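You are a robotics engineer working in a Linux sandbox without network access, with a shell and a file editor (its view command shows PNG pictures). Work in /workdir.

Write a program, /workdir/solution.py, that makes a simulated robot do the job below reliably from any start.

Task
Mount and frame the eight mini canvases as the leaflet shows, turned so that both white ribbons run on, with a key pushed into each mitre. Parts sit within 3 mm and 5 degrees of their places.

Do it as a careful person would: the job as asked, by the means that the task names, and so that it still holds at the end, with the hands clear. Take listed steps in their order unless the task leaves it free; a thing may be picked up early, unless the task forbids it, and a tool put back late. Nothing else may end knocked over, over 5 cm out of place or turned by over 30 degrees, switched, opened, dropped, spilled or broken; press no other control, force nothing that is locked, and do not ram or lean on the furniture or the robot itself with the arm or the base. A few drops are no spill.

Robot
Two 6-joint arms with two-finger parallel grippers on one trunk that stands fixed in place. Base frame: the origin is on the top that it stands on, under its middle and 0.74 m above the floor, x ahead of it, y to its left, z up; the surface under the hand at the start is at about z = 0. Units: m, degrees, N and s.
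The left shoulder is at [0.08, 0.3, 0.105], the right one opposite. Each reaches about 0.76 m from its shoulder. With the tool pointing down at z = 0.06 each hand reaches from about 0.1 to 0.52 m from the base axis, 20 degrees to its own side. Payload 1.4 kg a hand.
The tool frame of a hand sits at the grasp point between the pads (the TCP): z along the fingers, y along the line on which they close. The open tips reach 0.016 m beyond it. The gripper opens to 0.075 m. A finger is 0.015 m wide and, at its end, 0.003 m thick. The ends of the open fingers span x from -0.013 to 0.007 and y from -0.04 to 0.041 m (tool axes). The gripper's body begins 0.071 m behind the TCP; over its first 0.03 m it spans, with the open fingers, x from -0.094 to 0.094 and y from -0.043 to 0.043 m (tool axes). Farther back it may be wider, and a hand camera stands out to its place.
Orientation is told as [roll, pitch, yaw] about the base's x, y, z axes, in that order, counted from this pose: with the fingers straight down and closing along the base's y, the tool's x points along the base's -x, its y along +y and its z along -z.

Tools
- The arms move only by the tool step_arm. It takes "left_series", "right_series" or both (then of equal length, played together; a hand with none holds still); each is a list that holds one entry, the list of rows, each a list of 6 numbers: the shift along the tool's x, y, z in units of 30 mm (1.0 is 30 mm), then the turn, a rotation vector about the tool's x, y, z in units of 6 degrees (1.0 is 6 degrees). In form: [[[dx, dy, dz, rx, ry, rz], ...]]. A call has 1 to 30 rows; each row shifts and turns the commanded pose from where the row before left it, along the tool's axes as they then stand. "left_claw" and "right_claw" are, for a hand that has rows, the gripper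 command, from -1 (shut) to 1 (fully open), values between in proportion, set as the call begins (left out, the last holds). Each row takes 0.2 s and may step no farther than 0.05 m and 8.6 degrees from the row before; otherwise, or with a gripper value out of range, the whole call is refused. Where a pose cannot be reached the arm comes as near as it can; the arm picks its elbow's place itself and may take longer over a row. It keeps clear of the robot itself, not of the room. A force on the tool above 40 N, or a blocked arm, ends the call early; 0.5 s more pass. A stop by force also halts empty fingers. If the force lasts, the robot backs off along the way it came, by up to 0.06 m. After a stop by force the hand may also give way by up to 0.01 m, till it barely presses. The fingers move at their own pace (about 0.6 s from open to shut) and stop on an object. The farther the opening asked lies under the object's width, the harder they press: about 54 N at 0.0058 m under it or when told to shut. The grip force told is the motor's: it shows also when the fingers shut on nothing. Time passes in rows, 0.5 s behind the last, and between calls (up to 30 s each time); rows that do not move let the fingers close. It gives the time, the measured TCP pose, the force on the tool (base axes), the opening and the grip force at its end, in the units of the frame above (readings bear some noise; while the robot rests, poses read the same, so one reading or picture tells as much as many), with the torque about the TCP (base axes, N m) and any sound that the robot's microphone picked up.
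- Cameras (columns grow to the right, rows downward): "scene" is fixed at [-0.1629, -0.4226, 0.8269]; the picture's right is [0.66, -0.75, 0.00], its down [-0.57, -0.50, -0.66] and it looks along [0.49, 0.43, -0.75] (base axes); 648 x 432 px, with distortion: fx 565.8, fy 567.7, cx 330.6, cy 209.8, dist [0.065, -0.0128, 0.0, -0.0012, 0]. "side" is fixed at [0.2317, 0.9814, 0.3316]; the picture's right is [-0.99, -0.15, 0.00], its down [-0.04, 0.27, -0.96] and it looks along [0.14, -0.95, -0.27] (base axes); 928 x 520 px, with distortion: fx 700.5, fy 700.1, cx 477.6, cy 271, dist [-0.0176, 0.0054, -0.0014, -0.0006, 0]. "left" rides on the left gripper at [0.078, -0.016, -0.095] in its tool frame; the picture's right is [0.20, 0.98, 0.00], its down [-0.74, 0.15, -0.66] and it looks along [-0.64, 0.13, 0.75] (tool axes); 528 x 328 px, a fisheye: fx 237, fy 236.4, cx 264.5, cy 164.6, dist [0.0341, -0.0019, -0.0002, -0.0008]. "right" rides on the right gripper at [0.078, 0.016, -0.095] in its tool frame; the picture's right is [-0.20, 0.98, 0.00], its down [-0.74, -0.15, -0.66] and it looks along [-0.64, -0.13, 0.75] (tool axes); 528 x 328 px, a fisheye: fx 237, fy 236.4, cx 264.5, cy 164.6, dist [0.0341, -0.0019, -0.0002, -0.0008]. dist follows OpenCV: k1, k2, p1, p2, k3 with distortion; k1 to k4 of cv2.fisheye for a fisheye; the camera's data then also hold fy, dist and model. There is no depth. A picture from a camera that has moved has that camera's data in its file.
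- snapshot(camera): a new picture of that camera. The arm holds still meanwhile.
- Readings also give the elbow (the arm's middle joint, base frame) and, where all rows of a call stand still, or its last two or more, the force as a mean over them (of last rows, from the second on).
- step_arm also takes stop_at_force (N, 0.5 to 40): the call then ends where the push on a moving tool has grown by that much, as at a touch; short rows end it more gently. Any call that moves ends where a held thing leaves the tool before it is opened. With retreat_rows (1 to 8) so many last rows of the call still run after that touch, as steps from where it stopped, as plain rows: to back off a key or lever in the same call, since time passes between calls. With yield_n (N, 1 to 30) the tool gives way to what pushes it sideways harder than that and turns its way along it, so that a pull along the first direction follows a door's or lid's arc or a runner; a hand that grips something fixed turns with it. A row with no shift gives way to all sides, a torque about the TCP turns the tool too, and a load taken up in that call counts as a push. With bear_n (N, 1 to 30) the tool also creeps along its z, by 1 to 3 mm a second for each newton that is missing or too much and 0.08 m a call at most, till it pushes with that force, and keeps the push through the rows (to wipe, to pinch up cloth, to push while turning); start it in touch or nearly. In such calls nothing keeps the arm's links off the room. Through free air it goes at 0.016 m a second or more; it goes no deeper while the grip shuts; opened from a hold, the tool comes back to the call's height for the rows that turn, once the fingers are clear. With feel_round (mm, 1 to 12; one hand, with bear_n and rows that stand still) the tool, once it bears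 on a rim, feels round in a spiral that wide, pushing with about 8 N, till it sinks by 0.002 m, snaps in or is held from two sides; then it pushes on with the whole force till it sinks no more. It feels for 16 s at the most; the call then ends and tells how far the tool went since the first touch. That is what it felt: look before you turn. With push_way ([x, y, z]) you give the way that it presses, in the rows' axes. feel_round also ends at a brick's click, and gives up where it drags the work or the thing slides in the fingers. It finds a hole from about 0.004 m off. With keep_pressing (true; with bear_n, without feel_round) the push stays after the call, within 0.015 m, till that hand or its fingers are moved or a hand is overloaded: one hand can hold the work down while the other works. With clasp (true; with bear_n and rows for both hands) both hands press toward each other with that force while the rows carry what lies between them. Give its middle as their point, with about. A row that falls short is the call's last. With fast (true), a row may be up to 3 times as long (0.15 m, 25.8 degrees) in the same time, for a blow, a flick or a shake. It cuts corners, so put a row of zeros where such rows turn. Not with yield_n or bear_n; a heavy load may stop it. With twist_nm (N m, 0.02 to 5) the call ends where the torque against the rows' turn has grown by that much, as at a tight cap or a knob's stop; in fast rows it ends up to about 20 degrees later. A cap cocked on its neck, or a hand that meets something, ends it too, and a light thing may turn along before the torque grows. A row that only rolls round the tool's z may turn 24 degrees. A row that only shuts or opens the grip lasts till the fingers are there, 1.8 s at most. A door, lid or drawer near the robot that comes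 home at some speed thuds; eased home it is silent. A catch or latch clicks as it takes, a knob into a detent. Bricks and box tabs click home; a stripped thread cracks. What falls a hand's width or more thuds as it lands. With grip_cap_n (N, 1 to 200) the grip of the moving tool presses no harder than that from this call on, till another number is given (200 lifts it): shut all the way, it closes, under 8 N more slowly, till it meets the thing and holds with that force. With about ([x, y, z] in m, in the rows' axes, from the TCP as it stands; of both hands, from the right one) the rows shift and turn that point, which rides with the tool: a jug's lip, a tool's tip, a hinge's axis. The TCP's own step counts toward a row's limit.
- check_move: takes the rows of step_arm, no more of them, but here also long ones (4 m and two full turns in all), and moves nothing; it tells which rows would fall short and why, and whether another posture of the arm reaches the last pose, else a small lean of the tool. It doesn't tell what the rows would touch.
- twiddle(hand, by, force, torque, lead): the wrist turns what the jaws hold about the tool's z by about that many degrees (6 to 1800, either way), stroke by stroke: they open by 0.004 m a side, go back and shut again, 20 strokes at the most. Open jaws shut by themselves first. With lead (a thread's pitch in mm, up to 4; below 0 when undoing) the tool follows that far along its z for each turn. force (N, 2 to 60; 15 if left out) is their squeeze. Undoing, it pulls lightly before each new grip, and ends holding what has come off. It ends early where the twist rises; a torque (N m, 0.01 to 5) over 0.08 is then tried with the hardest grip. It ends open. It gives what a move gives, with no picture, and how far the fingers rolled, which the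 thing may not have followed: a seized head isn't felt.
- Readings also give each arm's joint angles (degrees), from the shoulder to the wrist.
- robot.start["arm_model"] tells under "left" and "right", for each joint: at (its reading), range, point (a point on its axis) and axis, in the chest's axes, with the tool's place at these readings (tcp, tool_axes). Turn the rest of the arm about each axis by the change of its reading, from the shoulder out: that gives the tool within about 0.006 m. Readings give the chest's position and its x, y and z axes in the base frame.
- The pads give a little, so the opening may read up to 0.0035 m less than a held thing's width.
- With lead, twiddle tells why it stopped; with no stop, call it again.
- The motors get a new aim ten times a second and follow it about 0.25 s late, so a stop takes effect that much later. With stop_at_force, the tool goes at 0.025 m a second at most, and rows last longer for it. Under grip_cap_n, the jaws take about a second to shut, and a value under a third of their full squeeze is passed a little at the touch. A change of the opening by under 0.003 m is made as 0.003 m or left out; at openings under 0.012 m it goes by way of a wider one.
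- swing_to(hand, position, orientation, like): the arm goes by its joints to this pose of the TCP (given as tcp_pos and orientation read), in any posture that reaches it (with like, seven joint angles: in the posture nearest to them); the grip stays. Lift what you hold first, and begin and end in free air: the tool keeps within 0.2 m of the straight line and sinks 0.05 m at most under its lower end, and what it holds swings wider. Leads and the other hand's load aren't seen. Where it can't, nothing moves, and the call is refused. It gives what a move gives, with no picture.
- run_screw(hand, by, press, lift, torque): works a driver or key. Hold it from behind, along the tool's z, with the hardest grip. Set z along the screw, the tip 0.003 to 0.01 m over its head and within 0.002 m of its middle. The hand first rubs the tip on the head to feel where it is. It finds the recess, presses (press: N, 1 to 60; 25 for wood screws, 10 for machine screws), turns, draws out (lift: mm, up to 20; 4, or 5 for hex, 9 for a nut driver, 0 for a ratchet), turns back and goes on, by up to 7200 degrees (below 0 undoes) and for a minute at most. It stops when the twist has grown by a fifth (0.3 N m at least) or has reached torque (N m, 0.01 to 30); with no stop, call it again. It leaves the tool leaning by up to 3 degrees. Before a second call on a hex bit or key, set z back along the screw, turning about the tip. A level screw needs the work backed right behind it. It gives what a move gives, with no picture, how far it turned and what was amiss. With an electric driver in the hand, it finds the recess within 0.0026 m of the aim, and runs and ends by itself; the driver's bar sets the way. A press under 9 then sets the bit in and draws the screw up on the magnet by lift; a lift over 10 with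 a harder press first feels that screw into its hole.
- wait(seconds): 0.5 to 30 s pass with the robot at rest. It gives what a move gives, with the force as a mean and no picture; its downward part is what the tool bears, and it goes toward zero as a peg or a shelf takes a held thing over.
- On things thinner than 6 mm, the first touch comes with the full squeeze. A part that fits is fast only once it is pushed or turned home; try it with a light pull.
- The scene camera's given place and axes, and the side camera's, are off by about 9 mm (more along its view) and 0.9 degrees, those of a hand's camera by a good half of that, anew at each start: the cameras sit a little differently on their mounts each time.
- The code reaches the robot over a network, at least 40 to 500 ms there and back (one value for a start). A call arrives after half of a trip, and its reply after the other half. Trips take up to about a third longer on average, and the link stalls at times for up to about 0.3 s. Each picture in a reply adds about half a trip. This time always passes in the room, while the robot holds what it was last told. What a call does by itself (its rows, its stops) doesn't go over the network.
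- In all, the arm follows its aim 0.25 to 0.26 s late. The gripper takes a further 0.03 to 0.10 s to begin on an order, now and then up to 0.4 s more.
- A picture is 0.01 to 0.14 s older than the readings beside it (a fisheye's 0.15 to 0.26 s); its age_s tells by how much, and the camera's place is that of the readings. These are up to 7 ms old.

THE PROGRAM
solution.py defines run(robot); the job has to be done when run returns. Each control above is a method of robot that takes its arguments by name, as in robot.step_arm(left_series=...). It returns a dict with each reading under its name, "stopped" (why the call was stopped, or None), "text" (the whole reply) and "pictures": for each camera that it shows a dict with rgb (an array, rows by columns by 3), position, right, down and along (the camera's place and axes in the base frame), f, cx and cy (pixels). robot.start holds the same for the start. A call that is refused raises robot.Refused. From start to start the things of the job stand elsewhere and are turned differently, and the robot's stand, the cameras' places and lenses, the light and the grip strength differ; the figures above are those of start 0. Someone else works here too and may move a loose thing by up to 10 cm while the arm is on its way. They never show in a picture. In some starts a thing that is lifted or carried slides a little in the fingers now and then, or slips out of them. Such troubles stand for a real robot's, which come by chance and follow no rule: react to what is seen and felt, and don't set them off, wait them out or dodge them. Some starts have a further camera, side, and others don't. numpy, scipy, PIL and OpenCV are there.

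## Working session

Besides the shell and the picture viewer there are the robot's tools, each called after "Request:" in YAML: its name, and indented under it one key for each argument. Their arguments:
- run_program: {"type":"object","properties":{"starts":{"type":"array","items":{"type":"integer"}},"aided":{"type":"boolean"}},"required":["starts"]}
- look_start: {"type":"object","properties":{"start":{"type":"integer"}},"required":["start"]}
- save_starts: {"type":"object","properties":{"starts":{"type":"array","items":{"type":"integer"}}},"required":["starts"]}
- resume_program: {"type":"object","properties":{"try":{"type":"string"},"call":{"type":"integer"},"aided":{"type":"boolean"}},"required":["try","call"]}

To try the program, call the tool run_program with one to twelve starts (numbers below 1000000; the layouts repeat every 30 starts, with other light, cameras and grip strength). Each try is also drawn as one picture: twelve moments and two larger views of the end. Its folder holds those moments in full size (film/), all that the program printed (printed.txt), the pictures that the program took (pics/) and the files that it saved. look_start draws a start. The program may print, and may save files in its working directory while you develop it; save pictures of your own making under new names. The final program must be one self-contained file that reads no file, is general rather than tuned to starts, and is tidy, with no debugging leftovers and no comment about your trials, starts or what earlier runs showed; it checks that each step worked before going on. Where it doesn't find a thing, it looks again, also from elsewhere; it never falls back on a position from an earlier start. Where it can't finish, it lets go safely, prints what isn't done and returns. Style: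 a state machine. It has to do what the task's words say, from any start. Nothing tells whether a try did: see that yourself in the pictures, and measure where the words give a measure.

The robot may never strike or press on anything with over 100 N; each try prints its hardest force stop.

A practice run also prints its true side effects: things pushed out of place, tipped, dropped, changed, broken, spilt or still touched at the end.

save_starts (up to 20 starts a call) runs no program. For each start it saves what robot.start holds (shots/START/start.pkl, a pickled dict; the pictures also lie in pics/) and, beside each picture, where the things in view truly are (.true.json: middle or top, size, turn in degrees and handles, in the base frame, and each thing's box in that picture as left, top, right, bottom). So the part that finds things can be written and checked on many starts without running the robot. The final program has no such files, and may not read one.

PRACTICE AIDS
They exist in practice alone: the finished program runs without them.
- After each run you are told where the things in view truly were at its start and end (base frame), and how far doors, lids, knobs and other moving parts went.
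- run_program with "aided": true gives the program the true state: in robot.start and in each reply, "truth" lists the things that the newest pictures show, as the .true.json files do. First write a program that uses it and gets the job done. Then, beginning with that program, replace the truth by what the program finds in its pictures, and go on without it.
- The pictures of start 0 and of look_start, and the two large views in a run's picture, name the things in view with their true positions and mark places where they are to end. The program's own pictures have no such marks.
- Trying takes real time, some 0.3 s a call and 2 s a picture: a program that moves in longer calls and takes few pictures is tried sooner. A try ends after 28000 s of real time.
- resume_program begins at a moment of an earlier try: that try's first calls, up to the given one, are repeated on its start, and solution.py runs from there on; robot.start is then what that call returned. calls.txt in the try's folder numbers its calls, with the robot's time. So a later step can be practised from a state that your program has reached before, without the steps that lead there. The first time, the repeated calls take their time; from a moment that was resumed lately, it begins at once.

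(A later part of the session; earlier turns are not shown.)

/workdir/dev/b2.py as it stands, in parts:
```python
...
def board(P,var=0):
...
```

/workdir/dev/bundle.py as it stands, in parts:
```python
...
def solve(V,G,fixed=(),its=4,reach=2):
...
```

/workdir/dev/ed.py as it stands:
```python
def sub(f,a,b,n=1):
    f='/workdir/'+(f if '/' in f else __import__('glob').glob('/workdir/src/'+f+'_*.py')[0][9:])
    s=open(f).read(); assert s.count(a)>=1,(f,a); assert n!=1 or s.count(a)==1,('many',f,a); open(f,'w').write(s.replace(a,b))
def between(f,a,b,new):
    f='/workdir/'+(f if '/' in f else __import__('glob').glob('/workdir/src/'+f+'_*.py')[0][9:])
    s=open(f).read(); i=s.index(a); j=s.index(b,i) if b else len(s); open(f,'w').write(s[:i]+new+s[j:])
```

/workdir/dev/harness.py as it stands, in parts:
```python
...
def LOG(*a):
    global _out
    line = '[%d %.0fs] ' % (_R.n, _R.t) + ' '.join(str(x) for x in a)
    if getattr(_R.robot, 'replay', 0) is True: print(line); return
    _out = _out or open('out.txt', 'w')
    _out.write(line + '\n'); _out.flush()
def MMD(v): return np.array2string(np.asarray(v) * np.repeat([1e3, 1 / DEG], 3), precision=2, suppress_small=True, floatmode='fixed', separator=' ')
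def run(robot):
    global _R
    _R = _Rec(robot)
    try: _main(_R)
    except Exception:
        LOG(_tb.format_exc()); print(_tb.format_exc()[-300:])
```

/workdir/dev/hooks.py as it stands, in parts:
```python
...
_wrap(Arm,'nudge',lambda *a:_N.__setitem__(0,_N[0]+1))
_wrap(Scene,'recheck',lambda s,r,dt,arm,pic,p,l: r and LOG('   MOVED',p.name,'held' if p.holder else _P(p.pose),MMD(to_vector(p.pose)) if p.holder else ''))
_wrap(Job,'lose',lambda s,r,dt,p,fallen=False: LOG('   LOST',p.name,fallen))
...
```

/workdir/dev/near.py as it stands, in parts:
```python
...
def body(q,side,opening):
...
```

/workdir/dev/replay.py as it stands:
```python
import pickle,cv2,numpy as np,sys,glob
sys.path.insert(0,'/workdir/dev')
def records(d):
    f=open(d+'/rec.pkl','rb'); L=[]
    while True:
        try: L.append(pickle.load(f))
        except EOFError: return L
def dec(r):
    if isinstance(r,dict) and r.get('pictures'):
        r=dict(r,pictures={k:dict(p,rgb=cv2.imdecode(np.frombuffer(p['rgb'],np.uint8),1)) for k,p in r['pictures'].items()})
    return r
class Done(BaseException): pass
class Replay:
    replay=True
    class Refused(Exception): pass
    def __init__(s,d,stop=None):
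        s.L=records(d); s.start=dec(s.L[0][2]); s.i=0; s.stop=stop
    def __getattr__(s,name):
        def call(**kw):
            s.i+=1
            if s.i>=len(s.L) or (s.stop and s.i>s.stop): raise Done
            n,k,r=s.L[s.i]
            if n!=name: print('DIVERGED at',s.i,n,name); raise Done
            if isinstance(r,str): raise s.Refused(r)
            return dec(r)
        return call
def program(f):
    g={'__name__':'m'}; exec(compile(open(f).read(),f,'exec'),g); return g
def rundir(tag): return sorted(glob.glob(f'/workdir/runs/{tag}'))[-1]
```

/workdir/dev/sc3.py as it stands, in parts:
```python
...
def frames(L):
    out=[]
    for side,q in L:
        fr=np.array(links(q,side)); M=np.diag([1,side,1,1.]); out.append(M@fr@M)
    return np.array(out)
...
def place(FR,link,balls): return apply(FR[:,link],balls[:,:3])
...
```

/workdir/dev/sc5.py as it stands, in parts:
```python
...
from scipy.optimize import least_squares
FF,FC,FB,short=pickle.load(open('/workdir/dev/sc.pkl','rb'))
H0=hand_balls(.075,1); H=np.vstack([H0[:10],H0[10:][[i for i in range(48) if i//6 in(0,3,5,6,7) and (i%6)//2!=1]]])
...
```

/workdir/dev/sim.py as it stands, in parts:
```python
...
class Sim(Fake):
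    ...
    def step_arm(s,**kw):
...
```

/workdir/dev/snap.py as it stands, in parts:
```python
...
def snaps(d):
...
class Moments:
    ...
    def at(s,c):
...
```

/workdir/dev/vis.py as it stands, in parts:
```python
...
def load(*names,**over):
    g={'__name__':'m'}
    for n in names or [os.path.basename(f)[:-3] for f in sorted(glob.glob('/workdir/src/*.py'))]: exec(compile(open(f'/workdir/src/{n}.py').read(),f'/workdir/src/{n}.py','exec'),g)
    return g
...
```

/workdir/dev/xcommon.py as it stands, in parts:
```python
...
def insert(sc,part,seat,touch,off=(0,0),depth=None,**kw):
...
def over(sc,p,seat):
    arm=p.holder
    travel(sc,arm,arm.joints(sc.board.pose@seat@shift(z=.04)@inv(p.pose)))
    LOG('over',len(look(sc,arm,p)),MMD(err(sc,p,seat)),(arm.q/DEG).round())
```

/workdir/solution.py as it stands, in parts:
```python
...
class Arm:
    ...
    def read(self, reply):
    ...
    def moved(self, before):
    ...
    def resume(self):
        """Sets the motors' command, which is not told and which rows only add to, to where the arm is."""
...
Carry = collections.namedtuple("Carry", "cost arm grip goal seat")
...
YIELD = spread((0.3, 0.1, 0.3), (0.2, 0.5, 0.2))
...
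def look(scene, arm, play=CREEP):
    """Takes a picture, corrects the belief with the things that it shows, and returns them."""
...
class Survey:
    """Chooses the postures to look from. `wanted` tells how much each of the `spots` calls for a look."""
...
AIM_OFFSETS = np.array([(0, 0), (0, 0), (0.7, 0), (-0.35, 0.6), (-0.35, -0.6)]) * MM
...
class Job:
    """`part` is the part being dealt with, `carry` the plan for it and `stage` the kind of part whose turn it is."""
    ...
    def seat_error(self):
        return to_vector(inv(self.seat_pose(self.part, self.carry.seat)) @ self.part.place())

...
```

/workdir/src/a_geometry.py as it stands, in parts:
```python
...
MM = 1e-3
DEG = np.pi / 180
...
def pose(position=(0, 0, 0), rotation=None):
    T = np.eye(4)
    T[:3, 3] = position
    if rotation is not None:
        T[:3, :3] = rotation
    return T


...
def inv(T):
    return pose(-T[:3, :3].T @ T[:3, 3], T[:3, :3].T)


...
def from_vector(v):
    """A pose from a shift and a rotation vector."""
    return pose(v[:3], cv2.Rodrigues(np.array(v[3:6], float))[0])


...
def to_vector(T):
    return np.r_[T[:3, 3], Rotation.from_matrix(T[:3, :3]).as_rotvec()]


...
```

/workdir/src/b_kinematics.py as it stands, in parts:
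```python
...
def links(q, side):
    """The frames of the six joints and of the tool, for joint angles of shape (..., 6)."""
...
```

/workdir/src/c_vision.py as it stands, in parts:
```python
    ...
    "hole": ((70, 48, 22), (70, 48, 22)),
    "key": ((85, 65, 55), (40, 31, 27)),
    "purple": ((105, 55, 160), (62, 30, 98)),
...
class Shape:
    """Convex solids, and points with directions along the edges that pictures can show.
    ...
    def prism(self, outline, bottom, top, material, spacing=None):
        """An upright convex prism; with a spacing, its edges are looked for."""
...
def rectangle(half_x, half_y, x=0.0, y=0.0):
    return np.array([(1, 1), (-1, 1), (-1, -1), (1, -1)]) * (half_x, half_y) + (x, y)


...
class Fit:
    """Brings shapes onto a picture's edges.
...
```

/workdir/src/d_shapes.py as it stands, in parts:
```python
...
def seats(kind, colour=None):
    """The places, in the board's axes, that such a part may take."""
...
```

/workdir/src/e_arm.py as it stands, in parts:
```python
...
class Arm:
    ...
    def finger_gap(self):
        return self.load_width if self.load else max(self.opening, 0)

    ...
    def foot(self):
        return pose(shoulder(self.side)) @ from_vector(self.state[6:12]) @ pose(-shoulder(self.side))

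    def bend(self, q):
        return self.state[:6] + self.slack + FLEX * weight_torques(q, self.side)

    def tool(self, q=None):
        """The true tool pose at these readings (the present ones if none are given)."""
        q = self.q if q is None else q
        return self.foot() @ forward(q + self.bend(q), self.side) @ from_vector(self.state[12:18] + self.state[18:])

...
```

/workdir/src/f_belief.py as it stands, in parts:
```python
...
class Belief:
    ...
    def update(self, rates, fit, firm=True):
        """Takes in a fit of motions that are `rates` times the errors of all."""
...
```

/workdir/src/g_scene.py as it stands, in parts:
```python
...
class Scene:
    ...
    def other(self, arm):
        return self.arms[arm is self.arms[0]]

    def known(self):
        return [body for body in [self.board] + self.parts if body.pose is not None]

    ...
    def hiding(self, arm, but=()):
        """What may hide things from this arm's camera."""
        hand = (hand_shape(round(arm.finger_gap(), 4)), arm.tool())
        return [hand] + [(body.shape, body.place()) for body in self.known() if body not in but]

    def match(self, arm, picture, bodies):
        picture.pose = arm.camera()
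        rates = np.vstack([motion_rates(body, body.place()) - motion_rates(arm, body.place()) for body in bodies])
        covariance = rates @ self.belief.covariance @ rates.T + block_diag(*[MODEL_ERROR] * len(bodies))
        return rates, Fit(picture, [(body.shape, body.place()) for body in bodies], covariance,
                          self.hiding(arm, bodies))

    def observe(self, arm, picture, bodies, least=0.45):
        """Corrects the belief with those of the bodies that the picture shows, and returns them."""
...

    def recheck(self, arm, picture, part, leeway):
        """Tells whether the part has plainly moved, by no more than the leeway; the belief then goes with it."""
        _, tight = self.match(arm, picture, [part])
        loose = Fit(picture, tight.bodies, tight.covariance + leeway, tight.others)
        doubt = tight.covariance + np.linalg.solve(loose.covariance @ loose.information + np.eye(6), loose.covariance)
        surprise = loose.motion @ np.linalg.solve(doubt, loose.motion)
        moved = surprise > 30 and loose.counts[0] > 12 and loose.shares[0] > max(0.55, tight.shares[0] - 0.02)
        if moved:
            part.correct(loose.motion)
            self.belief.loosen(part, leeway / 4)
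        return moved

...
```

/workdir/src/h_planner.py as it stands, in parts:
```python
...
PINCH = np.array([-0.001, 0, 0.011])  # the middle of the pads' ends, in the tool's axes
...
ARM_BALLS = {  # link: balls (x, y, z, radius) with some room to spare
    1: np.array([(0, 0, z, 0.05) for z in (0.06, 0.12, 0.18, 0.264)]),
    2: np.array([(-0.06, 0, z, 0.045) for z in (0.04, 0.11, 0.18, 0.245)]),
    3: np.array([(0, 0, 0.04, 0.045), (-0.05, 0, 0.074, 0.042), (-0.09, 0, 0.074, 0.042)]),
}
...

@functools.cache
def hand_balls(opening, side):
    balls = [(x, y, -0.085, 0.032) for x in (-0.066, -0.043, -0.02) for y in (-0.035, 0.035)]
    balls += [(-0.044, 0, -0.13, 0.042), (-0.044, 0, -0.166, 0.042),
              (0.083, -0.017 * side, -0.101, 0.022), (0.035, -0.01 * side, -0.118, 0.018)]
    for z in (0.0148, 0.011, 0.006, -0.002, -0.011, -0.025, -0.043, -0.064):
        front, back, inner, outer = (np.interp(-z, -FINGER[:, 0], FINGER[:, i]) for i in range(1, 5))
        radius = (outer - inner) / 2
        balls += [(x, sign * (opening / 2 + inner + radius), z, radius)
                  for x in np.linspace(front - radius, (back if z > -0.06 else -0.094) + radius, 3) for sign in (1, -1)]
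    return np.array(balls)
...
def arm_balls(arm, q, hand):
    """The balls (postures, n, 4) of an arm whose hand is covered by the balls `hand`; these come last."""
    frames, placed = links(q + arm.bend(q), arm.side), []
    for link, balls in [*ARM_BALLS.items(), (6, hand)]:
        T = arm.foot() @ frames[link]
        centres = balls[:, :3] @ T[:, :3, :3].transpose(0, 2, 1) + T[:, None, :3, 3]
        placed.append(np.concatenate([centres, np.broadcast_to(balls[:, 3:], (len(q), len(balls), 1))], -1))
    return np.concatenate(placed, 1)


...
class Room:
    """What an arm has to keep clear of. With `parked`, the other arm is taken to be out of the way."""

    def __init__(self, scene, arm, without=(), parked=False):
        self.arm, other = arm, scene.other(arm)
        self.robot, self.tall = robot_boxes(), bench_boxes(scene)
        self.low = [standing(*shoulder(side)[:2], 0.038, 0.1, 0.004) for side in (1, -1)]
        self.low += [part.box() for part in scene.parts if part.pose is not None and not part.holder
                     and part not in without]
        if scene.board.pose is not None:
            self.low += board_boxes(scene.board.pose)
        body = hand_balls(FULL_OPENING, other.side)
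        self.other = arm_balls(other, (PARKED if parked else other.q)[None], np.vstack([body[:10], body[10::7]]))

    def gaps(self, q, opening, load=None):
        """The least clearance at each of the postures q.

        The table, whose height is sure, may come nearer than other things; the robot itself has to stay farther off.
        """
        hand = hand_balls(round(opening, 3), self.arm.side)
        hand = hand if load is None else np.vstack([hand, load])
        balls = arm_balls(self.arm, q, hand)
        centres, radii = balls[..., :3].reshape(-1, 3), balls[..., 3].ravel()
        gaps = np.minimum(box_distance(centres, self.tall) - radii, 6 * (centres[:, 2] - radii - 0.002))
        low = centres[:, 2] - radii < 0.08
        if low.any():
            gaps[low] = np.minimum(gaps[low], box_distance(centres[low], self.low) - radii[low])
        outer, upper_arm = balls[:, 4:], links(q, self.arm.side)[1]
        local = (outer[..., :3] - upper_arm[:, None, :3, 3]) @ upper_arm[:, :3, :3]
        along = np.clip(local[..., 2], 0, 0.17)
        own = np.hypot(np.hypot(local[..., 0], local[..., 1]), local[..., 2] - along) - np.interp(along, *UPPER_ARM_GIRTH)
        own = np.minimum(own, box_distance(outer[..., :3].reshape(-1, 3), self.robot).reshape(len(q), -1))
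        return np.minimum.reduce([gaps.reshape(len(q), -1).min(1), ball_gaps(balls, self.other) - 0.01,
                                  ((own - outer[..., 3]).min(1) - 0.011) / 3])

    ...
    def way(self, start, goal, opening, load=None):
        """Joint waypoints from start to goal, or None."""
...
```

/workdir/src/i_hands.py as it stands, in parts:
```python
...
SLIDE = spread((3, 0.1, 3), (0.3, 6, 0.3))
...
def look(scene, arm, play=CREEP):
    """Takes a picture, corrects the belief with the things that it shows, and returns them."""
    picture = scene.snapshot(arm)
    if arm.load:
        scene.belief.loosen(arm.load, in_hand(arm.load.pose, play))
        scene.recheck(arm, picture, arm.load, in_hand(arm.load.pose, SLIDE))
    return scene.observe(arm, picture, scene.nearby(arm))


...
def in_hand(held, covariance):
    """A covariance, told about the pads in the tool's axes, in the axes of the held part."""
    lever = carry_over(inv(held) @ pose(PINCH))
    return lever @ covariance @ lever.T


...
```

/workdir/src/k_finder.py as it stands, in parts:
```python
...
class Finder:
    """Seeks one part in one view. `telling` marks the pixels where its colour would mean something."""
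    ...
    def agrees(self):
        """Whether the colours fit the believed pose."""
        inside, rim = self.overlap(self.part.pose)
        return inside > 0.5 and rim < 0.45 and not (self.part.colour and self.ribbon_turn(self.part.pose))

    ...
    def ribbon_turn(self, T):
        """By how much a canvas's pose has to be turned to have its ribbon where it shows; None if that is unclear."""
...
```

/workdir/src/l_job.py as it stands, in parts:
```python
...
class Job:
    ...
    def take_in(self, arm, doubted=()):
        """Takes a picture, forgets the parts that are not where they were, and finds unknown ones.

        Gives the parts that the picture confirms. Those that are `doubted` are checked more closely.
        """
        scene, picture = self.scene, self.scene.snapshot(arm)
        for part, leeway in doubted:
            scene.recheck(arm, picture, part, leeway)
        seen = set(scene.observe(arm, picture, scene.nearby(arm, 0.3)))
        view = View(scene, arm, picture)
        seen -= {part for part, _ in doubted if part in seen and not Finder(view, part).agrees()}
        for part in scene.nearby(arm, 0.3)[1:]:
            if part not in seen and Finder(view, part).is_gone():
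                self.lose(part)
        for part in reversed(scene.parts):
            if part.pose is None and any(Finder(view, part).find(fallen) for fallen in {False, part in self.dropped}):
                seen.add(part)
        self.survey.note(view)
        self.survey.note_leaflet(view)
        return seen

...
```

View /workdir/v/a.png

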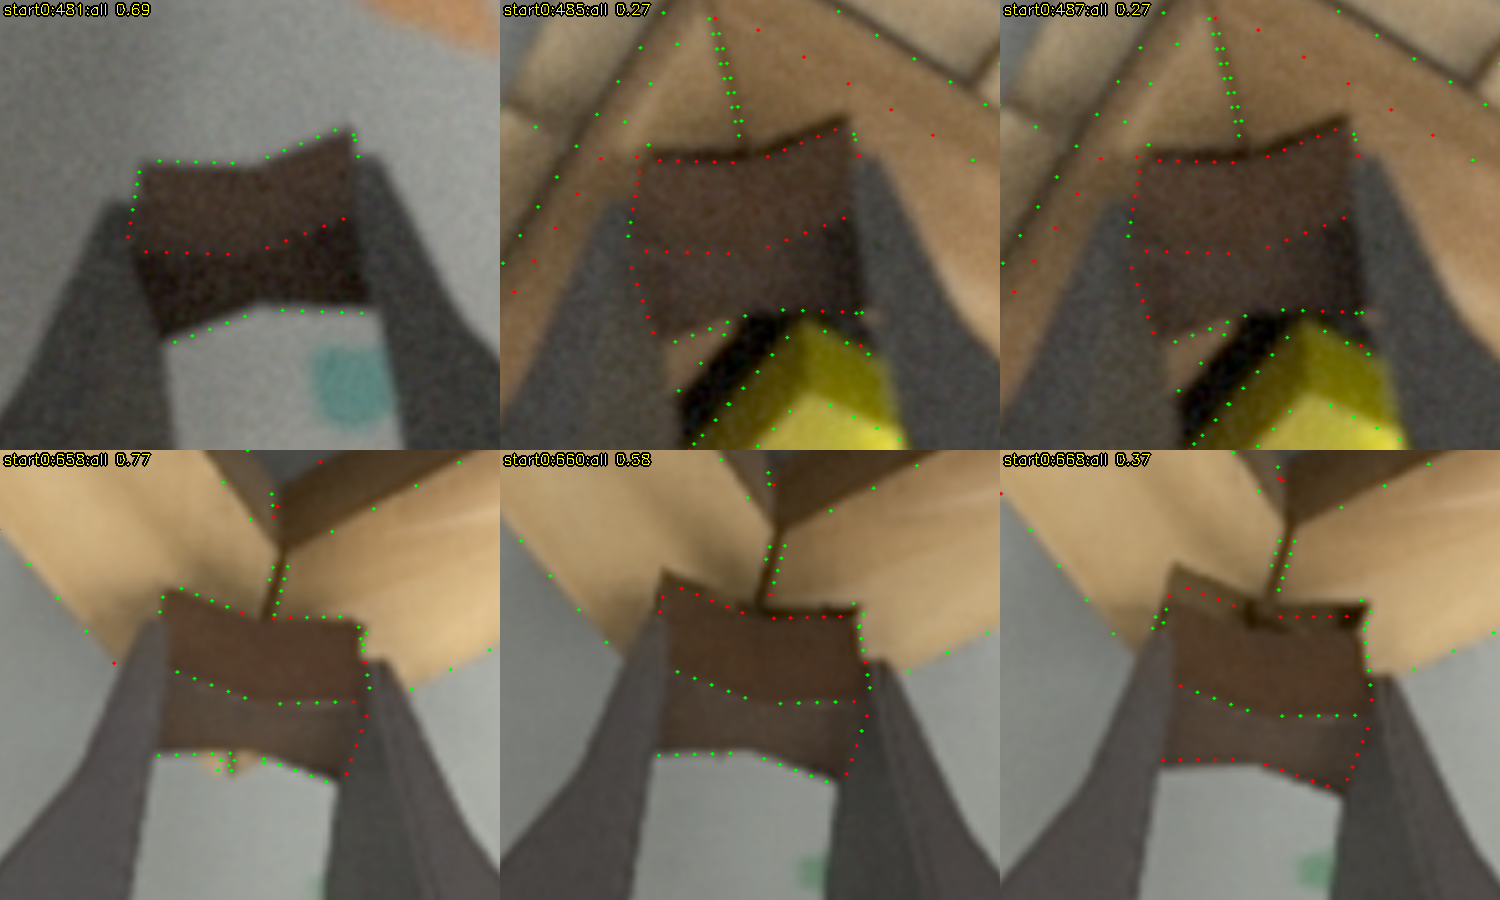

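```bash
cd /workdir/dev && export OMP_NUM_THREADS=1 OPENBLAS_NUM_THREADS=1 && cat > /tmp/e.py <<'E'
import sys; sys.path.insert(0,'/workdir/dev')
from ed import *
sub('d','''@functools.cache
def hand_shape(opening):''','''@functools.cache
def shade_shape():
    """The floor of a slot, as it looks under a key."""
    shape = Shape()
    shape.prism(rectangle(0.016, 0.012), 0, 0.2 * MM, "shade")
    return shape


@functools.cache
def hand_shape(opening):''')
sub('c','''    "key": ((85''','''    "shade": ((35, 25, 14), (35, 25, 14)),
    "key": ((85''')
sub('g','''        hand = (hand_shape(round(arm.finger_gap(), 4)), arm.tool())
        return [hand] + [(body.shape, body.place()) for body in self.known() if body not in but]
''','''        things = [(hand_shape(round(arm.finger_gap(), 4)), arm.tool())]
        if arm.load and arm.load.kind == "key":
            key = arm.load.place()
            things += [(shade_shape(), T) for T in self.board.pose @ seats("key")[::2]
                       if np.linalg.norm((key - T)[:3, 3]) < 0.025]
        return things + [(body.shape, body.place()) for body in self.known() if body not in but]
''')
sub('h','''    frames, placed = links(q + arm.bend(q), arm.side), []
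    for link, balls in [*ARM_BALLS.items(), (6, hand)]:
        T = arm.foot() @ frames[link]
''','''    frames, placed = links(q + arm.bend(q), arm.side), []
    for T, balls in [(arm.foot() @ frames[link], balls) for link, balls in ARM_BALLS.items()] + [(arm.tool(q), hand)]:
''')
E
python /tmp/e.py; cat > keyf.py <<'E'
from snap import *
from vis import *
g=load(); globals().update(g)
for tag in sys.argv[1:]:
    M=Moments(g,tag)
    for c,st in M.S.items():
        if st['stack'][0]!='look' or st['stack'][1] not in('aim','press'): continue
        sc,arm,pic,part,_=M.at(c)
        if not arm.load or part.kind!='key': continue
        _,t=sc.match(arm,pic,[part]); l=Fit(pic,t.bodies,t.covariance+in_hand(part.pose,SLIDE),t.others)
        doubt = t.covariance + np.linalg.solve(l.covariance @ l.information + np.eye(6), l.covariance); su=l.motion@np.linalg.solve(doubt,l.motion)
        d=to_vector(pose(-PINCH)@part.pose@from_vector(l.motion)@inv(part.pose)@pose(PINCH))
        print(tag[4:],c,st['stack'][1],'z %.1f'%(part.place()[2,3]*1e3-24),'tight %.2f loose %.2f n%d su %.0f'%(t.shares[0],l.shares[0],l.counts[0],su),'dx %.1f dz %.1f ry %.1f'%(d[0]*1e3,d[2]*1e3,d[4]/DEG))
E
python keyf.py 016_start5 016_start9 | head -90
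```

```text
start5 354 aim z 16.3 tight 0.50 loose 0.37 n16 su 384 dx 0.1 dz 5.0 ry 2.7
start5 356 aim z 15.9 tight 0.49 loose 0.48 n23 su 1 dx 0.6 dz -0.6 ry -1.4
start5 358 aim z 16.0 tight 0.51 loose 0.53 n25 su 0 dx 0.2 dz -0.2 ry -0.8
start5 360 aim z 7.1 tight 0.45 loose 0.17 n5 su 1195 dx -7.2 dz -5.1 ry 1.4
start5 362 press z -0.6 tight 0.42 loose 0.28 n11 su 137 dx -2.7 dz -4.1 ry 0.8
start5 379 aim z 14.7 tight 0.54 loose 0.57 n25 su 3 dx 0.9 dz -0.8 ry -1.7
start5 381 aim z 14.6 tight 0.58 loose 0.58 n26 su 6 dx 0.7 dz -0.4 ry -2.3
start5 383 aim z 14.7 tight 0.52 loose 0.52 n24 su 6 dx 0.5 dz -0.4 ry -3.3
start5 385 aim z 7.6 tight 0.75 loose 0.76 n25 su 5 dx 0.4 dz -0.3 ry -3.3
start5 387 press z -0.1 tight 0.71 loose 0.71 n20 su 2 dx -0.3 dz 0.3 ry -2.5
start5 402 aim z 12.7 tight 0.57 loose 0.23 n11 su 818 dx -5.1 dz -5.6 ry 2.6
start5 404 aim z 12.1 tight 0.72 loose 0.59 n26 su 4 dx 0.9 dz -0.9 ry -2.6
start5 406 aim z 12.2 tight 0.69 loose 0.22 n11 su 399 dx -2.5 dz -6.1 ry 3.5
start5 408 aim z 10.6 tight 0.42 loose 0.27 n14 su 466 dx -2.4 dz -6.6 ry 4.7
start5 410 aim z 11.3 tight 0.32 loose 0.18 n8 su 249 dx -3.6 dz -5.8 ry 3.3
start5 412 aim z 13.9 tight 0.37 loose 0.45 n21 su 84 dx -0.0 dz -1.9 ry -5.6
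start5 414 aim z 6.3 tight 0.48 loose 0.70 n23 su 79 dx 1.4 dz -2.8 ry -11.3
start5 416 press z 0.3 tight 0.43 loose 0.26 n9 su 377 dx -5.5 dz -5.2 ry 1.8
start9 459 aim z 14.3 tight 0.56 loose 0.34 n13 su 106 dx 4.6 dz 3.3 ry -14.2
start9 461 aim z 13.8 tight 0.49 loose 0.25 n9 su 1436 dx 6.0 dz 6.1 ry -7.3
start9 463 aim z 14.0 tight 0.44 loose 0.23 n9 su 5 dx 0.5 dz 0.3 ry 3.0
start9 465 aim z 5.8 tight 0.71 loose 0.68 n25 su 1 dx 0.5 dz -0.7 ry -0.1
start9 467 press z 0.1 tight 0.64 loose 0.63 n17 su 1 dx -0.7 dz 0.9 ry -1.4
start9 482 aim z 13.0 tight 0.57 loose 0.59 n26 su 131 dx -0.3 dz 1.7 ry 7.1
start9 484 aim z 11.3 tight 0.35 loose 0.53 n24 su 16 dx 2.9 dz -4.3 ry -3.9
start9 486 aim z 11.3 tight 0.33 loose 0.41 n18 su 11 dx -0.3 dz 0.7 ry 3.7
start9 488 aim z 11.4 tight 0.35 loose 0.49 n22 su 52 dx -1.0 dz 2.1 ry 7.1
start9 490 aim z 14.5 tight 0.45 loose 0.67 n29 su 38 dx 1.0 dz -2.2 ry -7.8
start9 492 aim z 17.4 tight 0.64 loose 0.59 n27 su 180 dx 0.6 dz 2.7 ry 16.4
start9 494 aim z 17.3 tight 0.65 loose 0.67 n28 su 0 dx 0.5 dz -0.5 ry 0.5
start9 496 aim z 17.5 tight 0.63 loose 0.55 n26 su 363 dx 1.2 dz 2.6 ry 17.9
start9 498 aim z 5.6 tight 0.71 loose 0.16 n5 su 298 dx -3.8 dz -3.4 ry 3.4
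start9 500 press z 2.0 tight 0.83 loose 0.76 n22 su 0 dx -0.1 dz 0.2 ry 0.1
start9 502 press z 2.0 tight 0.79 loose 0.16 n5 su 425 dx -4.7 dz -4.5 ry 3.3
start9 504 press z 2.2 tight 0.73 loose 0.19 n6 su 441 dx -4.7 dz -3.3 ry 5.4
start9 506 press z 1.9 tight 0.79 loose 0.16 n5 su 390 dx -3.9 dz -3.3 ry 4.7
start9 524 aim z 14.0 tight 0.40 loose 0.41 n17 su 2 dx 0.6 dz -0.6 ry -2.0
start9 526 aim z 14.7 tight 0.50 loose 0.42 n17 su 2 dx 0.8 dz -0.9 ry -2.0
start9 528 aim z 14.8 tight 0.47 loose 0.49 n20 su 2 dx 0.5 dz -0.5 ry -2.0
start9 530 aim z 6.5 tight 0.48 loose 0.48 n15 su 1 dx 0.7 dz -0.7 ry -0.6
start9 532 press z 1.4 tight 0.50 loose 0.52 n15 su 0 dx -0.1 dz -0.1 ry -1.3
start9 534 press z 1.1 tight 0.52 loose 0.50 n14 su 0 dx -0.1 dz 0.1 ry -0.9
start9 551 aim z 12.4 tight 0.72 loose 0.74 n32 su 4 dx -0.4 dz 0.3 ry 2.5
start9 553 aim z 12.8 tight 0.74 loose 0.34 n13 su 168 dx -2.0 dz -2.3 ry 3.4
start9 555 aim z 12.9 tight 0.72 loose 0.72 n31 su 3 dx -0.4 dz 0.3 ry 1.9
start9 557 aim z 9.6 tight 0.84 loose 0.84 n36 su 2 dx -0.2 dz 0.2 ry 1.6
start9 559 press z 8.8 tight 0.97 loose 0.97 n32 su 1 dx -0.3 dz 0.3 ry 0.9
start9 563 aim z 15.5 tight 0.74 loose 0.74 n32 su 0 dx -0.0 dz 0.1 ry 0.4
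start9 565 aim z 15.1 tight 0.74 loose 0.74 n32 su 0 dx -0.1 dz 0.0 ry 0.7
start9 567 aim z 9.2 tight 0.94 loose 0.94 n32 su 0 dx -0.1 dz 0.2 ry -0.0
start9 569 press z 8.9 tight 0.97 loose 0.97 n32 su 0 dx -0.2 dz 0.2 ry 0.2
start9 573 aim z 13.9 tight 0.74 loose 0.74 n32 su 0 dx 0.1 dz -0.1 ry 0.2
start9 575 aim z 13.5 tight 0.74 loose 0.76 n32 su 0 dx 0.0 dz -0.1 ry 0.2
start9 577 aim z 9.0 tight 0.97 loose 1.00 n31 su 0 dx -0.0 dz 0.1 ry 0.0
start9 579 press z 9.0 tight 0.97 loose 0.97 n31 su 0 dx -0.0 dz 0.0 ry 0.0
start9 583 aim z 14.9 tight 0.74 loose 0.44 n16 su 1 dx -0.2 dz -0.2 ry 1.9
start9 585 aim z 14.3 tight 0.74 loose 0.44 n16 su 1 dx -0.2 dz -0.2 ry 1.7
start9 587 aim z 14.6 tight 0.74 loose 0.62 n23 su 102 dx -3.0 dz 0.9 ry 15.5
start9 589 aim z 14.5 tight 0.74 loose 0.74 n32 su 0 dx 0.0 dz -0.0 ry 0.0
start9 591 aim z 9.1 tight 0.97 loose 0.97 n32 su 0 dx 0.0 dz -0.0 ry -0.0
start9 593 press z 9.0 tight 0.96 loose 0.96 n27 su 0 dx 0.1 dz -0.1 ry -0.5
start9 597 aim z 14.2 tight 0.74 loose 0.75 n30 su 1 dx -0.1 dz -0.0 ry 0.7
start9 599 aim z 14.1 tight 0.74 loose 0.74 n32 su 0 dx -0.0 dz -0.0 ry 0.4
start9 601 aim z 7.6 tight 0.97 loose 0.74 n26 su 174 dx -3.1 dz 0.9 ry 15.8
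start9 603 press z -0.2 tight 0.96 loose 0.81 n13 su 0 dx -0.2 dz 0.0 ry -0.1
```

```bash
cd /workdir/dev && export OMP_NUM_THREADS=1 OPENBLAS_NUM_THREADS=1 && cat > /tmp/e.py <<'E'
import sys; sys.path.insert(0,'/workdir/dev')
from ed import *
# confirmation
sub('k','''        return inside > 0.5 and rim < 0.45 and not (self.part.colour and self.ribbon_turn(self.part.pose))''',
'''        return inside > 0.2 and rim < 0.3 * inside and not (self.part.colour and self.ribbon_turn(self.part.pose))''')
sub('l','''        seen -= {part for part, _ in doubted if part in seen and not Finder(view, part).agrees()}
''','''        for part, _ in doubted:
            if part.seat is None and not Finder(view, part).agrees():
                seen.discard(part)
            elif part not in seen:
                seen.update(scene.observe(arm, picture, [part], least=0.25))
''')
# slides
sub('g','''    def recheck(self, arm, picture, part, leeway):
        """Tells whether the part has plainly moved, by no more than the leeway; the belief then goes with it."""''',
'''    def recheck(self, arm, picture, part, leeway, least=0.55):
        """Tells whether the part has plainly moved, by no more than the leeway; the belief then goes with it."""''')
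sub('g','loose.shares[0] > max(0.55, tight.shares[0] - 0.02)','loose.shares[0] > max(least, tight.shares[0] - 0.02)')
sub('i','''        scene.recheck(arm, picture, arm.load, in_hand(arm.load.pose, SLIDE))
''','''        over_slot = arm.load.kind == "key" and arm.load.place()[2, 3] < 0.05 and scene.slots_near(arm.load)
        scene.recheck(arm, picture, arm.load, in_hand(arm.load.pose, SLIDE), 0.78 if over_slot else 0.55)
''')
sub('g','''        things = [(hand_shape(round(arm.finger_gap(), 4)), arm.tool())]
        if arm.load and arm.load.kind == "key":
            key = arm.load.place()
            things += [(shade_shape(), T) for T in self.board.pose @ seats("key")[::2]
                       if np.linalg.norm((key - T)[:3, 3]) < 0.025]
        return things + [(body.shape, body.place()) for body in self.known() if body not in but]
''','''        things = [(hand_shape(round(arm.finger_gap(), 4)), arm.tool())]
        things += [(shade_shape(), T) for T in self.shaded_slots(arm)]
        return things + [(body.shape, body.place()) for body in self.known() if body not in but]

    def shaded_slots(self, arm):
        """The floors of the slots that this arm holds a key close over."""
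        if not arm.load or arm.load.kind != "key":
            return []
        return [T for T in self.board.pose @ seats("key")[::2] if np.linalg.norm((arm.load.place() - T)[:3, 3]) < 0.025]
''')
sub('i','''        over_slot = arm.load.kind == "key" and arm.load.place()[2, 3] < 0.05 and scene.slots_near(arm.load)
        scene.recheck(arm, picture, arm.load, in_hand(arm.load.pose, SLIDE), 0.78 if over_slot else 0.55)
''','''        scene.recheck(arm, picture, arm.load, in_hand(arm.load.pose, SLIDE), 0.78 if scene.shaded_slots(arm) else 0.55)
''')
# the table
sub('h','''    """What an arm has to keep clear of. With `parked`, the other arm is taken to be out of the way."""

    def __init__(self, scene, arm, without=(), parked=False):
        self.arm, other = arm, scene.other(arm)
''','''    """What an arm has to keep clear of. With `parked`, the other arm is taken to be out of the way."""

    def __init__(self, scene, arm, without=(), parked=False):
        self.arm, other = arm, scene.other(arm)
        self.table = 0.0 if arm.load else 0.002  # a part may sit deeper in the fingers than was meant
''')
sub('h','6 * (centres[:, 2] - radii - 0.002))','6 * (centres[:, 2] - radii - self.table))')
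E
python /tmp/e.py; head -5 ../runs/016_start9/calls.txt; sed -n 440,450p ../runs/016_start9/calls.txt | cut -c1-150; grep -n "inspect\|key" ../runs/016_start9/out.txt | cut -c1-150; grep -h "press -> aim\|press -> bring" ../runs/01[2-6]*/out.txt | wc -l;  cat ../dev/vis.py
```

```text
1 1.0 s swing_to
2 5.0 s step_arm
3 6.1 s swing_to
4 10.2 s step_arm
5 15.3 s step_arm
440 831.9 s step_arm
441 832.3 s snapshot
442 836.9 s step_arm
443 837.3 s snapshot
444 841.4 s step_arm
445 841.8 s snapshot
446 847.2 s step_arm
447 847.6 s snapshot
448 850.8 s step_arm
449 851.1 s snapshot
450 853.3 s step_arm
3:[11 30s]    found key (0.444 0.162 0.000 y-67 t0) 
4:[11 30s]    found key (0.373 -0.302 0.000 y-52 t0) 
11:[13 34s] search -> search missing purp,teal,gree,red ,shor,long,long,key,key 
12:[15 38s]    found key (0.426 -0.328 0.000 y-89 t0) 
15:[15 38s] search -> search missing purp,teal,gree,shor,long,key 
17:[17 44s] search -> search missing teal,gree,shor,long,key 
18:[19 48s] search -> search missing teal,gree,shor,long,key 
20:[21 53s] search -> search missing teal,gree,long,key 
21:[24 66s] search -> search missing teal,gree,long,key 
22:[27 79s] search -> search missing teal,gree,long,key 
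24:[30 89s] search -> search missing teal,gree,key 
25:[33 101s] search -> search missing teal,gree,key 
27:[35 108s] search -> search missing teal,key 
28:[37 112s] search -> search missing teal,key 
29:[39 118s]    found key (0.563 0.341 -0.000 y85 t0) 
142:[308 615s] choose -> inspect  
143:[310 619s] inspect -> choose pu0.5/0.7 bl0.6/0.6 te0.8/0.7 gr0.3/0.4 pi0.6/0.2 re0.5/0.2 or0.6/0.8 ye0.4/0.5 
162:[358 701s] choose -> inspect  
163:[360 705s] inspect -> choose pu0.5/0.8 bl0.7/0.5 te0.8/0.6 gr0.4/0.3 pi0.6/0.3 re0.6/0.3 or0.7/0.6 ye0.4/0.5 sh0.5/0.3 sh0.2/0.4 
185:[441 832s] choose -> inspect  
186:[445 841s] inspect -> choose pu0.8/0.8 bl0.8/0.4 te1.2/0.6 gr0.6/0.4 pi0.7/0.5 re0.3/0.3 or0.7/0.5 ye0.4/0.4 sh0.5/0.4 sh0.9/0.2 lo0.4/0.3 lo0.7/0
187:[445 841s] choose -> approach key (0.374 -0.303 0.000 y-52 t0) right cost 0.01 pitch 0 seat (0.239 -0.170 0.028 y-45 t0) sb0 
192:[456 862s] bring -> aim key (0.240 -0.169 0.068 y-45 t0) right cost 0.00 pitch 0 seat (0.240 -0.170 0.028 y-45 t0) sb0 
196:[470 882s] choose -> approach key (0.426 -0.329 -0.000 y-88 t0) right cost 0.03 pitch 0 seat (0.398 -0.171 0.028 y-135 t0) sb0 
201:[479 899s] bring -> aim key (0.399 -0.172 0.069 y-135 t0) right cost 0.02 pitch 0 seat (0.398 -0.171 0.028 y-135 t0) sb0 
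202:[482 904s]    MOVED key held [  -0.39    0.12   27.51  123.93 -124.09   -6.75]
203:[490 914s]    MOVED key held [  -1.57    0.22   25.24 -126.59  126.74   -1.63]
207:[509 939s] choose -> approach key (0.444 0.163 -0.000 y-68 t0) left cost 0.04 pitch 0 seat (0.240 0.118 0.028 y-135 t0) sb0 
212:[521 964s] bring -> aim key (0.242 0.119 0.069 y-134 t0) left cost 0.00 pitch 1 seat (0.240 0.118 0.028 y-135 t0) sb0 
216:[537 986s] choose -> approach key (0.563 0.342 -0.000 y86 t0) left cost 1.30 pitch 28 seat (0.399 0.118 0.028 y135 t0) sb0 
221:[548 1006s] bring -> aim key (0.397 0.119 0.066 y135 t0) left cost 0.20 pitch 28 seat (0.399 0.118 0.028 y135 t0) sb0 
233:[606 1083s] choose -> inspect  
234:[615 1104s] inspect -> None pu0.9/0.9 bl1.0/0.4 te1.4/0.6 gr0.7/0.4 pi1.1/0.6 re0.5/0.3 or1.3/0.5 ye0.2/0.4 sh0.3/0.3 sh0.7/0.6 lo0.8/0.1 lo0.5/0.
11
import pickle,sys,glob,os
def load(*names,**over):
    g={'__name__':'m'}
    for n in names or [os.path.basename(f)[:-3] for f in sorted(glob.glob('/workdir/src/*.py'))]: exec(compile(open(f'/workdir/src/{n}.py').read(),f'/workdir/src/{n}.py','exec'),g)
    return g
import cv2,numpy as np
def dots(fit):
    return [(o.place(fit.pose(i))[0],fit.errors.get(i,np.zeros(len(o.points)))) for i,o in fit.outlines.items()]
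def draw(rgb,D,scale=3,crop=None,gamma=.7,text=''):
    im=(255*(np.clip(rgb,0,255)/255)**gamma).astype(np.uint8)
    im=cv2.resize(im,None,fx=scale,fy=scale,interpolation=cv2.INTER_CUBIC)
    for px,er in D:
        for p,e in zip(px,er):
            cv2.circle(im,tuple(int(v) for v in np.round(((p+.5)*scale-.5)*16)),16 if scale<3 else 20,(0,255,0) if abs(e)<1 else (255,0,0),-1,cv2.LINE_AA,4)
    if crop: im=im[max(0,int(crop[1]*scale)):int(crop[3]*scale),max(0,int(crop[0]*scale)):int(crop[2]*scale)]
    im=np.ascontiguousarray(im[...,::-1])
    if text: cv2.putText(im,text,(3,14),0,.5,(0,0,0),3); cv2.putText(im,text,(3,14),0,.5,(0,255,255),1)
    return im
def tile(ims,n,fn):
    h=max(i.shape[0] for i in ims); w=max(i.shape[1] for i in ims)
    ims=[cv2.copyMakeBorder(i,0,h-i.shape[0],0,w-i.shape[1],0) for i in ims]
    while len(ims)%n: ims.append(ims[0]*0)
    cv2.imwrite(fn,np.vstack([np.hstack(ims[i:i+n]) for i in range(0,len(ims),n)]))
```

```bash
cd /workdir/dev && export OMP_NUM_THREADS=1 OPENBLAS_NUM_THREADS=1 && cat > resume.py <<'E'
"""resume.py tag call state [extra.py] : solution.py that goes on from a snapshot of an earlier run (needs its snaps.pkl)"""
from replay import *
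import base64,zlib
tag,call,state=sys.argv[1],int(sys.argv[2]),sys.argv[3]
d=rundir(tag); S=pickle.load(open(d+'/snaps.pkl','rb')); st=S[call]; L=records(d); start=dec(L[0][2])
start={k:v for k,v in start.items() if k not in('text','arm_model')}
start['pictures']={k:dict(p,rgb=np.zeros_like(p['rgb'])) for k,p in start['pictures'].items() if k in('left','right')}
blob=base64.b85encode(zlib.compress(pickle.dumps((st,start)))).decode()
src=''.join(open(f).read().rstrip('\n')+'\n\n\n' for f in sorted(glob.glob('/workdir/src/*.py')))
src+='''
import base64,zlib,pickle
_ST,_START=pickle.loads(zlib.decompress(base64.b85decode(%r)))
def _main(robot):
    robot.start=_START; st=_ST; j=Job(robot); sc=j.scene
    sc.belief.covariance=st['cov'].copy(); sc.board.pose=st['board']; sc.leaflet_places=st['leaf']; arms={a.name:a for a in sc.arms}
    for a,v in zip(sc.arms,st['arms']): vars(a).update(v)
    for p,(T,seat,h) in zip(sc.parts,st['parts']):
        p.pose,p.seat,p.holder=T,seat,arms.get(h)
        if h: arms[h].load=p
    j.survey=sv=Survey(sc); sv.bare[:]=sv.map[...,1]<sc.board.pose[1,3]+.33
    j.part=None if st['part'] is None else sc.parts[st['part']]
    j.carry=Carry(0,arms[st['arm']],st['grip'],None if st['seat'] is None else sc.board.pose@st['seat'],st['seat'])
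    j.stage=[p for p in sc.parts if p.seat is None][0].kind; j.looks_left=6
    if 'prepare' in globals(): prepare(j)
    j.wake=getattr(j,%r); j.run()
'''%(blob,state)
if len(sys.argv)>4: src+=open(sys.argv[4]).read()
src+=open('/workdir/dev/hooks.py').read()+open('/workdir/dev/harness.py').read()
open('/workdir/solution.py','w').write(src); compile(src,'s','exec'); print(d,st['stack'],len(src))
E
cat > y1.py <<'E'
_TR=[((1.5,0),3),((0,1.5),3),((-1.2,-1.2),6),((0,-2),2)]
def _press(self):
    scene, arm, part = self.scene, self.arm, self.part
    off,width=_TR[_K[0]%4]; _K[0]+=1
    LOG('before',off,MMD(self.seat_error()))
    down=(arm.tool()[:3,:3].T@(0,0,-1.)).tolist()
    r=scene.robot.step_arm(**{arm.name+'_series':[[[0]*6]*3]},bear_n=8,feel_round=width,push_way=down)
    LOG(r['stopped'],r['text'][:420].replace('\n',' | '))
    b=arm.q; arm.read(r); arm.moved(b); LOG('read',MMD(self.seat_error()),arm.force)
    look(scene,arm,YIELD); LOG('seen',MMD(self.seat_error()))
    arm.resume(); look(scene,arm,YIELD); LOG('resumed',MMD(self.seat_error()))
    AIM_OFFSETS[:]=0
    return self.press0
_K=[0]
Job.press0=Job.press
_aim=Job.aim
def aim(self):
    first=self.misses==0
    AIM_OFFSETS[:]=0
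    if first: AIM_OFFSETS[0]=np.array(_TR[_K[0]%4][0])*MM
    _aim(self)
    return self.feel if first else self.press
Job.aim=aim; Job.feel=_press
E
python resume.py 016_start9 445 choose y1.py
```

```text
/workdir/runs/016_start9 ['take_in', 'check_seats', 'inspect'] 323780
```

Request:
resume_program:
  try: "016_start9"
  call: 445

```text
start 9: the program ran to its end; ended at 857 s after 7 calls; force stops 0; side effects: frame key is still touched; picture: runs/017_start9/film.png
truly, at the start (base frame, m): long frame bar middle [0.471, -0.08, 0.01], turned -91.0 degrees; long frame bar middle [0.519, -0.012, 0.01], turned 90.0 degrees; short frame bar middle [0.307, 0.184, 0.01], turned 0.0 degrees; short frame bar middle [0.252, -0.332, 0.01], turned 68.0 degrees; bow-tie key middle [0.444, 0.164, 0.009], turned 112.0 degrees; bow-tie key middle [0.375, -0.302, 0.009], turned 128.0 degrees; bow-tie key middle [0.563, 0.343, 0.009], turned -94.0 degrees; bow-tie key middle [0.427, -0.328, 0.009], turned -88.0 degrees; purple mini canvas middle [0.112, -0.159, 0.008], turned 172.0 degrees; blue mini canvas middle [0.346, 0.251, 0.008], turned -71.0 degrees; teal mini canvas middle [0.605, -0.366, 0.008], turned -154.0 degrees; green mini canvas middle [0.134, 0.092, 0.008], turned 111.0 degrees; pink mini canvas middle [0.489, 0.237, 0.008], turned -2.0 degrees; red mini canvas middle [0.344, -0.393, 0.008], turned 171.0 degrees; orange mini canvas middle [0.219, 0.273, 0.008], turned -131.0 degrees; yellow mini canvas middle [0.145, -0.053, 0.008], turned 43.0 degrees
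truly, at the end (base frame, m): long frame bar middle [0.403, -0.025, 0.024], turned -90.0 degrees; long frame bar middle [0.238, -0.024, 0.024], turned 90.0 degrees; short frame bar middle [0.321, 0.123, 0.024], turned 0.0 degrees; short frame bar middle [0.32, -0.172, 0.024], turned 180.0 degrees; bow-tie key middle [0.444, 0.164, 0.009], turned 112.0 degrees; bow-tie key middle [0.376, -0.303, 0.059], turned 128.0 degrees; bow-tie key middle [0.563, 0.343, 0.009], turned -94.0 degrees; bow-tie key middle [0.427, -0.328, 0.009], turned -88.0 degrees; purple mini canvas middle [0.353, 0.073, 0.03], turned -91.0 degrees; blue mini canvas middle [0.352, 0.008, 0.03], turned -90.0 degrees; teal mini canvas middle [0.353, -0.057, 0.03], turned -90.0 degrees; green mini canvas middle [0.353, -0.122, 0.03], turned -90.0 degrees; pink mini canvas middle [0.288, 0.073, 0.03], turned -90.0 degrees; red mini canvas middle [0.288, 0.008, 0.03], turned -90.0 degrees; orange mini canvas middle [0.288, -0.057, 0.03], turned -90.0 degrees; yellow mini canvas middle [0.287, -0.122, 0.03], turned -90.0 degrees
^^^^^^^^^^^^^^^^^^^^^^^^^^^^^^^^^^^^^^^^^^^^^^^^^^^^^^^^^^^^^^^^^^^^^^^^^^^^^^^^^^^^^^^^^^^
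  File "solution.py", line 2354, in f
    after(self,r,_t0.process_time()-t,*a,**k); return r
    ~~~~~^^^^^^^^^^^^^^^^^^^^^^^^^^^^^^^^^^^^
TypeError: <lambda>() takes 7 positional arguments but 8 were given
```

```bash
cd /workdir/dev && sed -i 's/lambda s,r,dt,arm,pic,p,l: r and/lambda s,r,dt,arm,pic,p,*l: r and/' hooks.py && python resume.py 016_start9 445 choose y1.py
```

```text
/workdir/runs/016_start9 ['take_in', 'check_seats', 'inspect'] 323781
```

Request:
resume_program:
  try: "016_start9"
  call: 445

```text
start 9: the program ran to its end; ended at 1422 s after 243 calls; force stops 0; side effects: none; picture: runs/018_start9/film.png
truly, at the start (base frame, m): long frame bar middle [0.471, -0.08, 0.01], turned -91.0 degrees; long frame bar middle [0.519, -0.012, 0.01], turned 90.0 degrees; short frame bar middle [0.307, 0.184, 0.01], turned 0.0 degrees; short frame bar middle [0.252, -0.332, 0.01], turned 68.0 degrees; bow-tie key middle [0.444, 0.164, 0.009], turned 112.0 degrees; bow-tie key middle [0.375, -0.302, 0.009], turned 128.0 degrees; bow-tie key middle [0.563, 0.343, 0.009], turned -94.0 degrees; bow-tie key middle [0.427, -0.328, 0.009], turned -88.0 degrees; purple mini canvas middle [0.112, -0.159, 0.008], turned 172.0 degrees; blue mini canvas middle [0.346, 0.251, 0.008], turned -71.0 degrees; teal mini canvas middle [0.605, -0.366, 0.008], turned -154.0 degrees; green mini canvas middle [0.134, 0.092, 0.008], turned 111.0 degrees; pink mini canvas middle [0.489, 0.237, 0.008], turned -2.0 degrees; red mini canvas middle [0.344, -0.393, 0.008], turned 171.0 degrees; orange mini canvas middle [0.219, 0.273, 0.008], turned -131.0 degrees; yellow mini canvas middle [0.145, -0.053, 0.008], turned 43.0 degrees
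truly, at the end (base frame, m): long frame bar middle [0.403, -0.024, 0.024], turned -90.0 degrees; long frame bar middle [0.238, -0.024, 0.024], turned 90.0 degrees; short frame bar middle [0.32, 0.123, 0.024], turned 0.0 degrees; short frame bar middle [0.32, -0.172, 0.024], turned 180.0 degrees; bow-tie key middle [0.241, 0.12, 0.033], turned 45.0 degrees; bow-tie key middle [0.241, -0.169, 0.033], turned 135.0 degrees; bow-tie key middle [0.4, 0.12, 0.033], turned -43.0 degrees; bow-tie key middle [0.4, -0.169, 0.033], turned -135.0 degrees; purple mini canvas middle [0.353, 0.073, 0.03], turned -91.0 degrees; blue mini canvas middle [0.352, 0.008, 0.03], turned -90.0 degrees; teal mini canvas middle [0.353, -0.057, 0.03], turned -90.0 degrees; green mini canvas middle [0.353, -0.122, 0.03], turned -90.0 degrees; pink mini canvas middle [0.288, 0.073, 0.03], turned -90.0 degrees; red mini canvas middle [0.288, 0.008, 0.03], turned -90.0 degrees; orange mini canvas middle [0.288, -0.056, 0.03], turned -90.0 degrees; yellow mini canvas middle [0.287, -0.122, 0.03], turned -90.0 degrees
Not done: key
```

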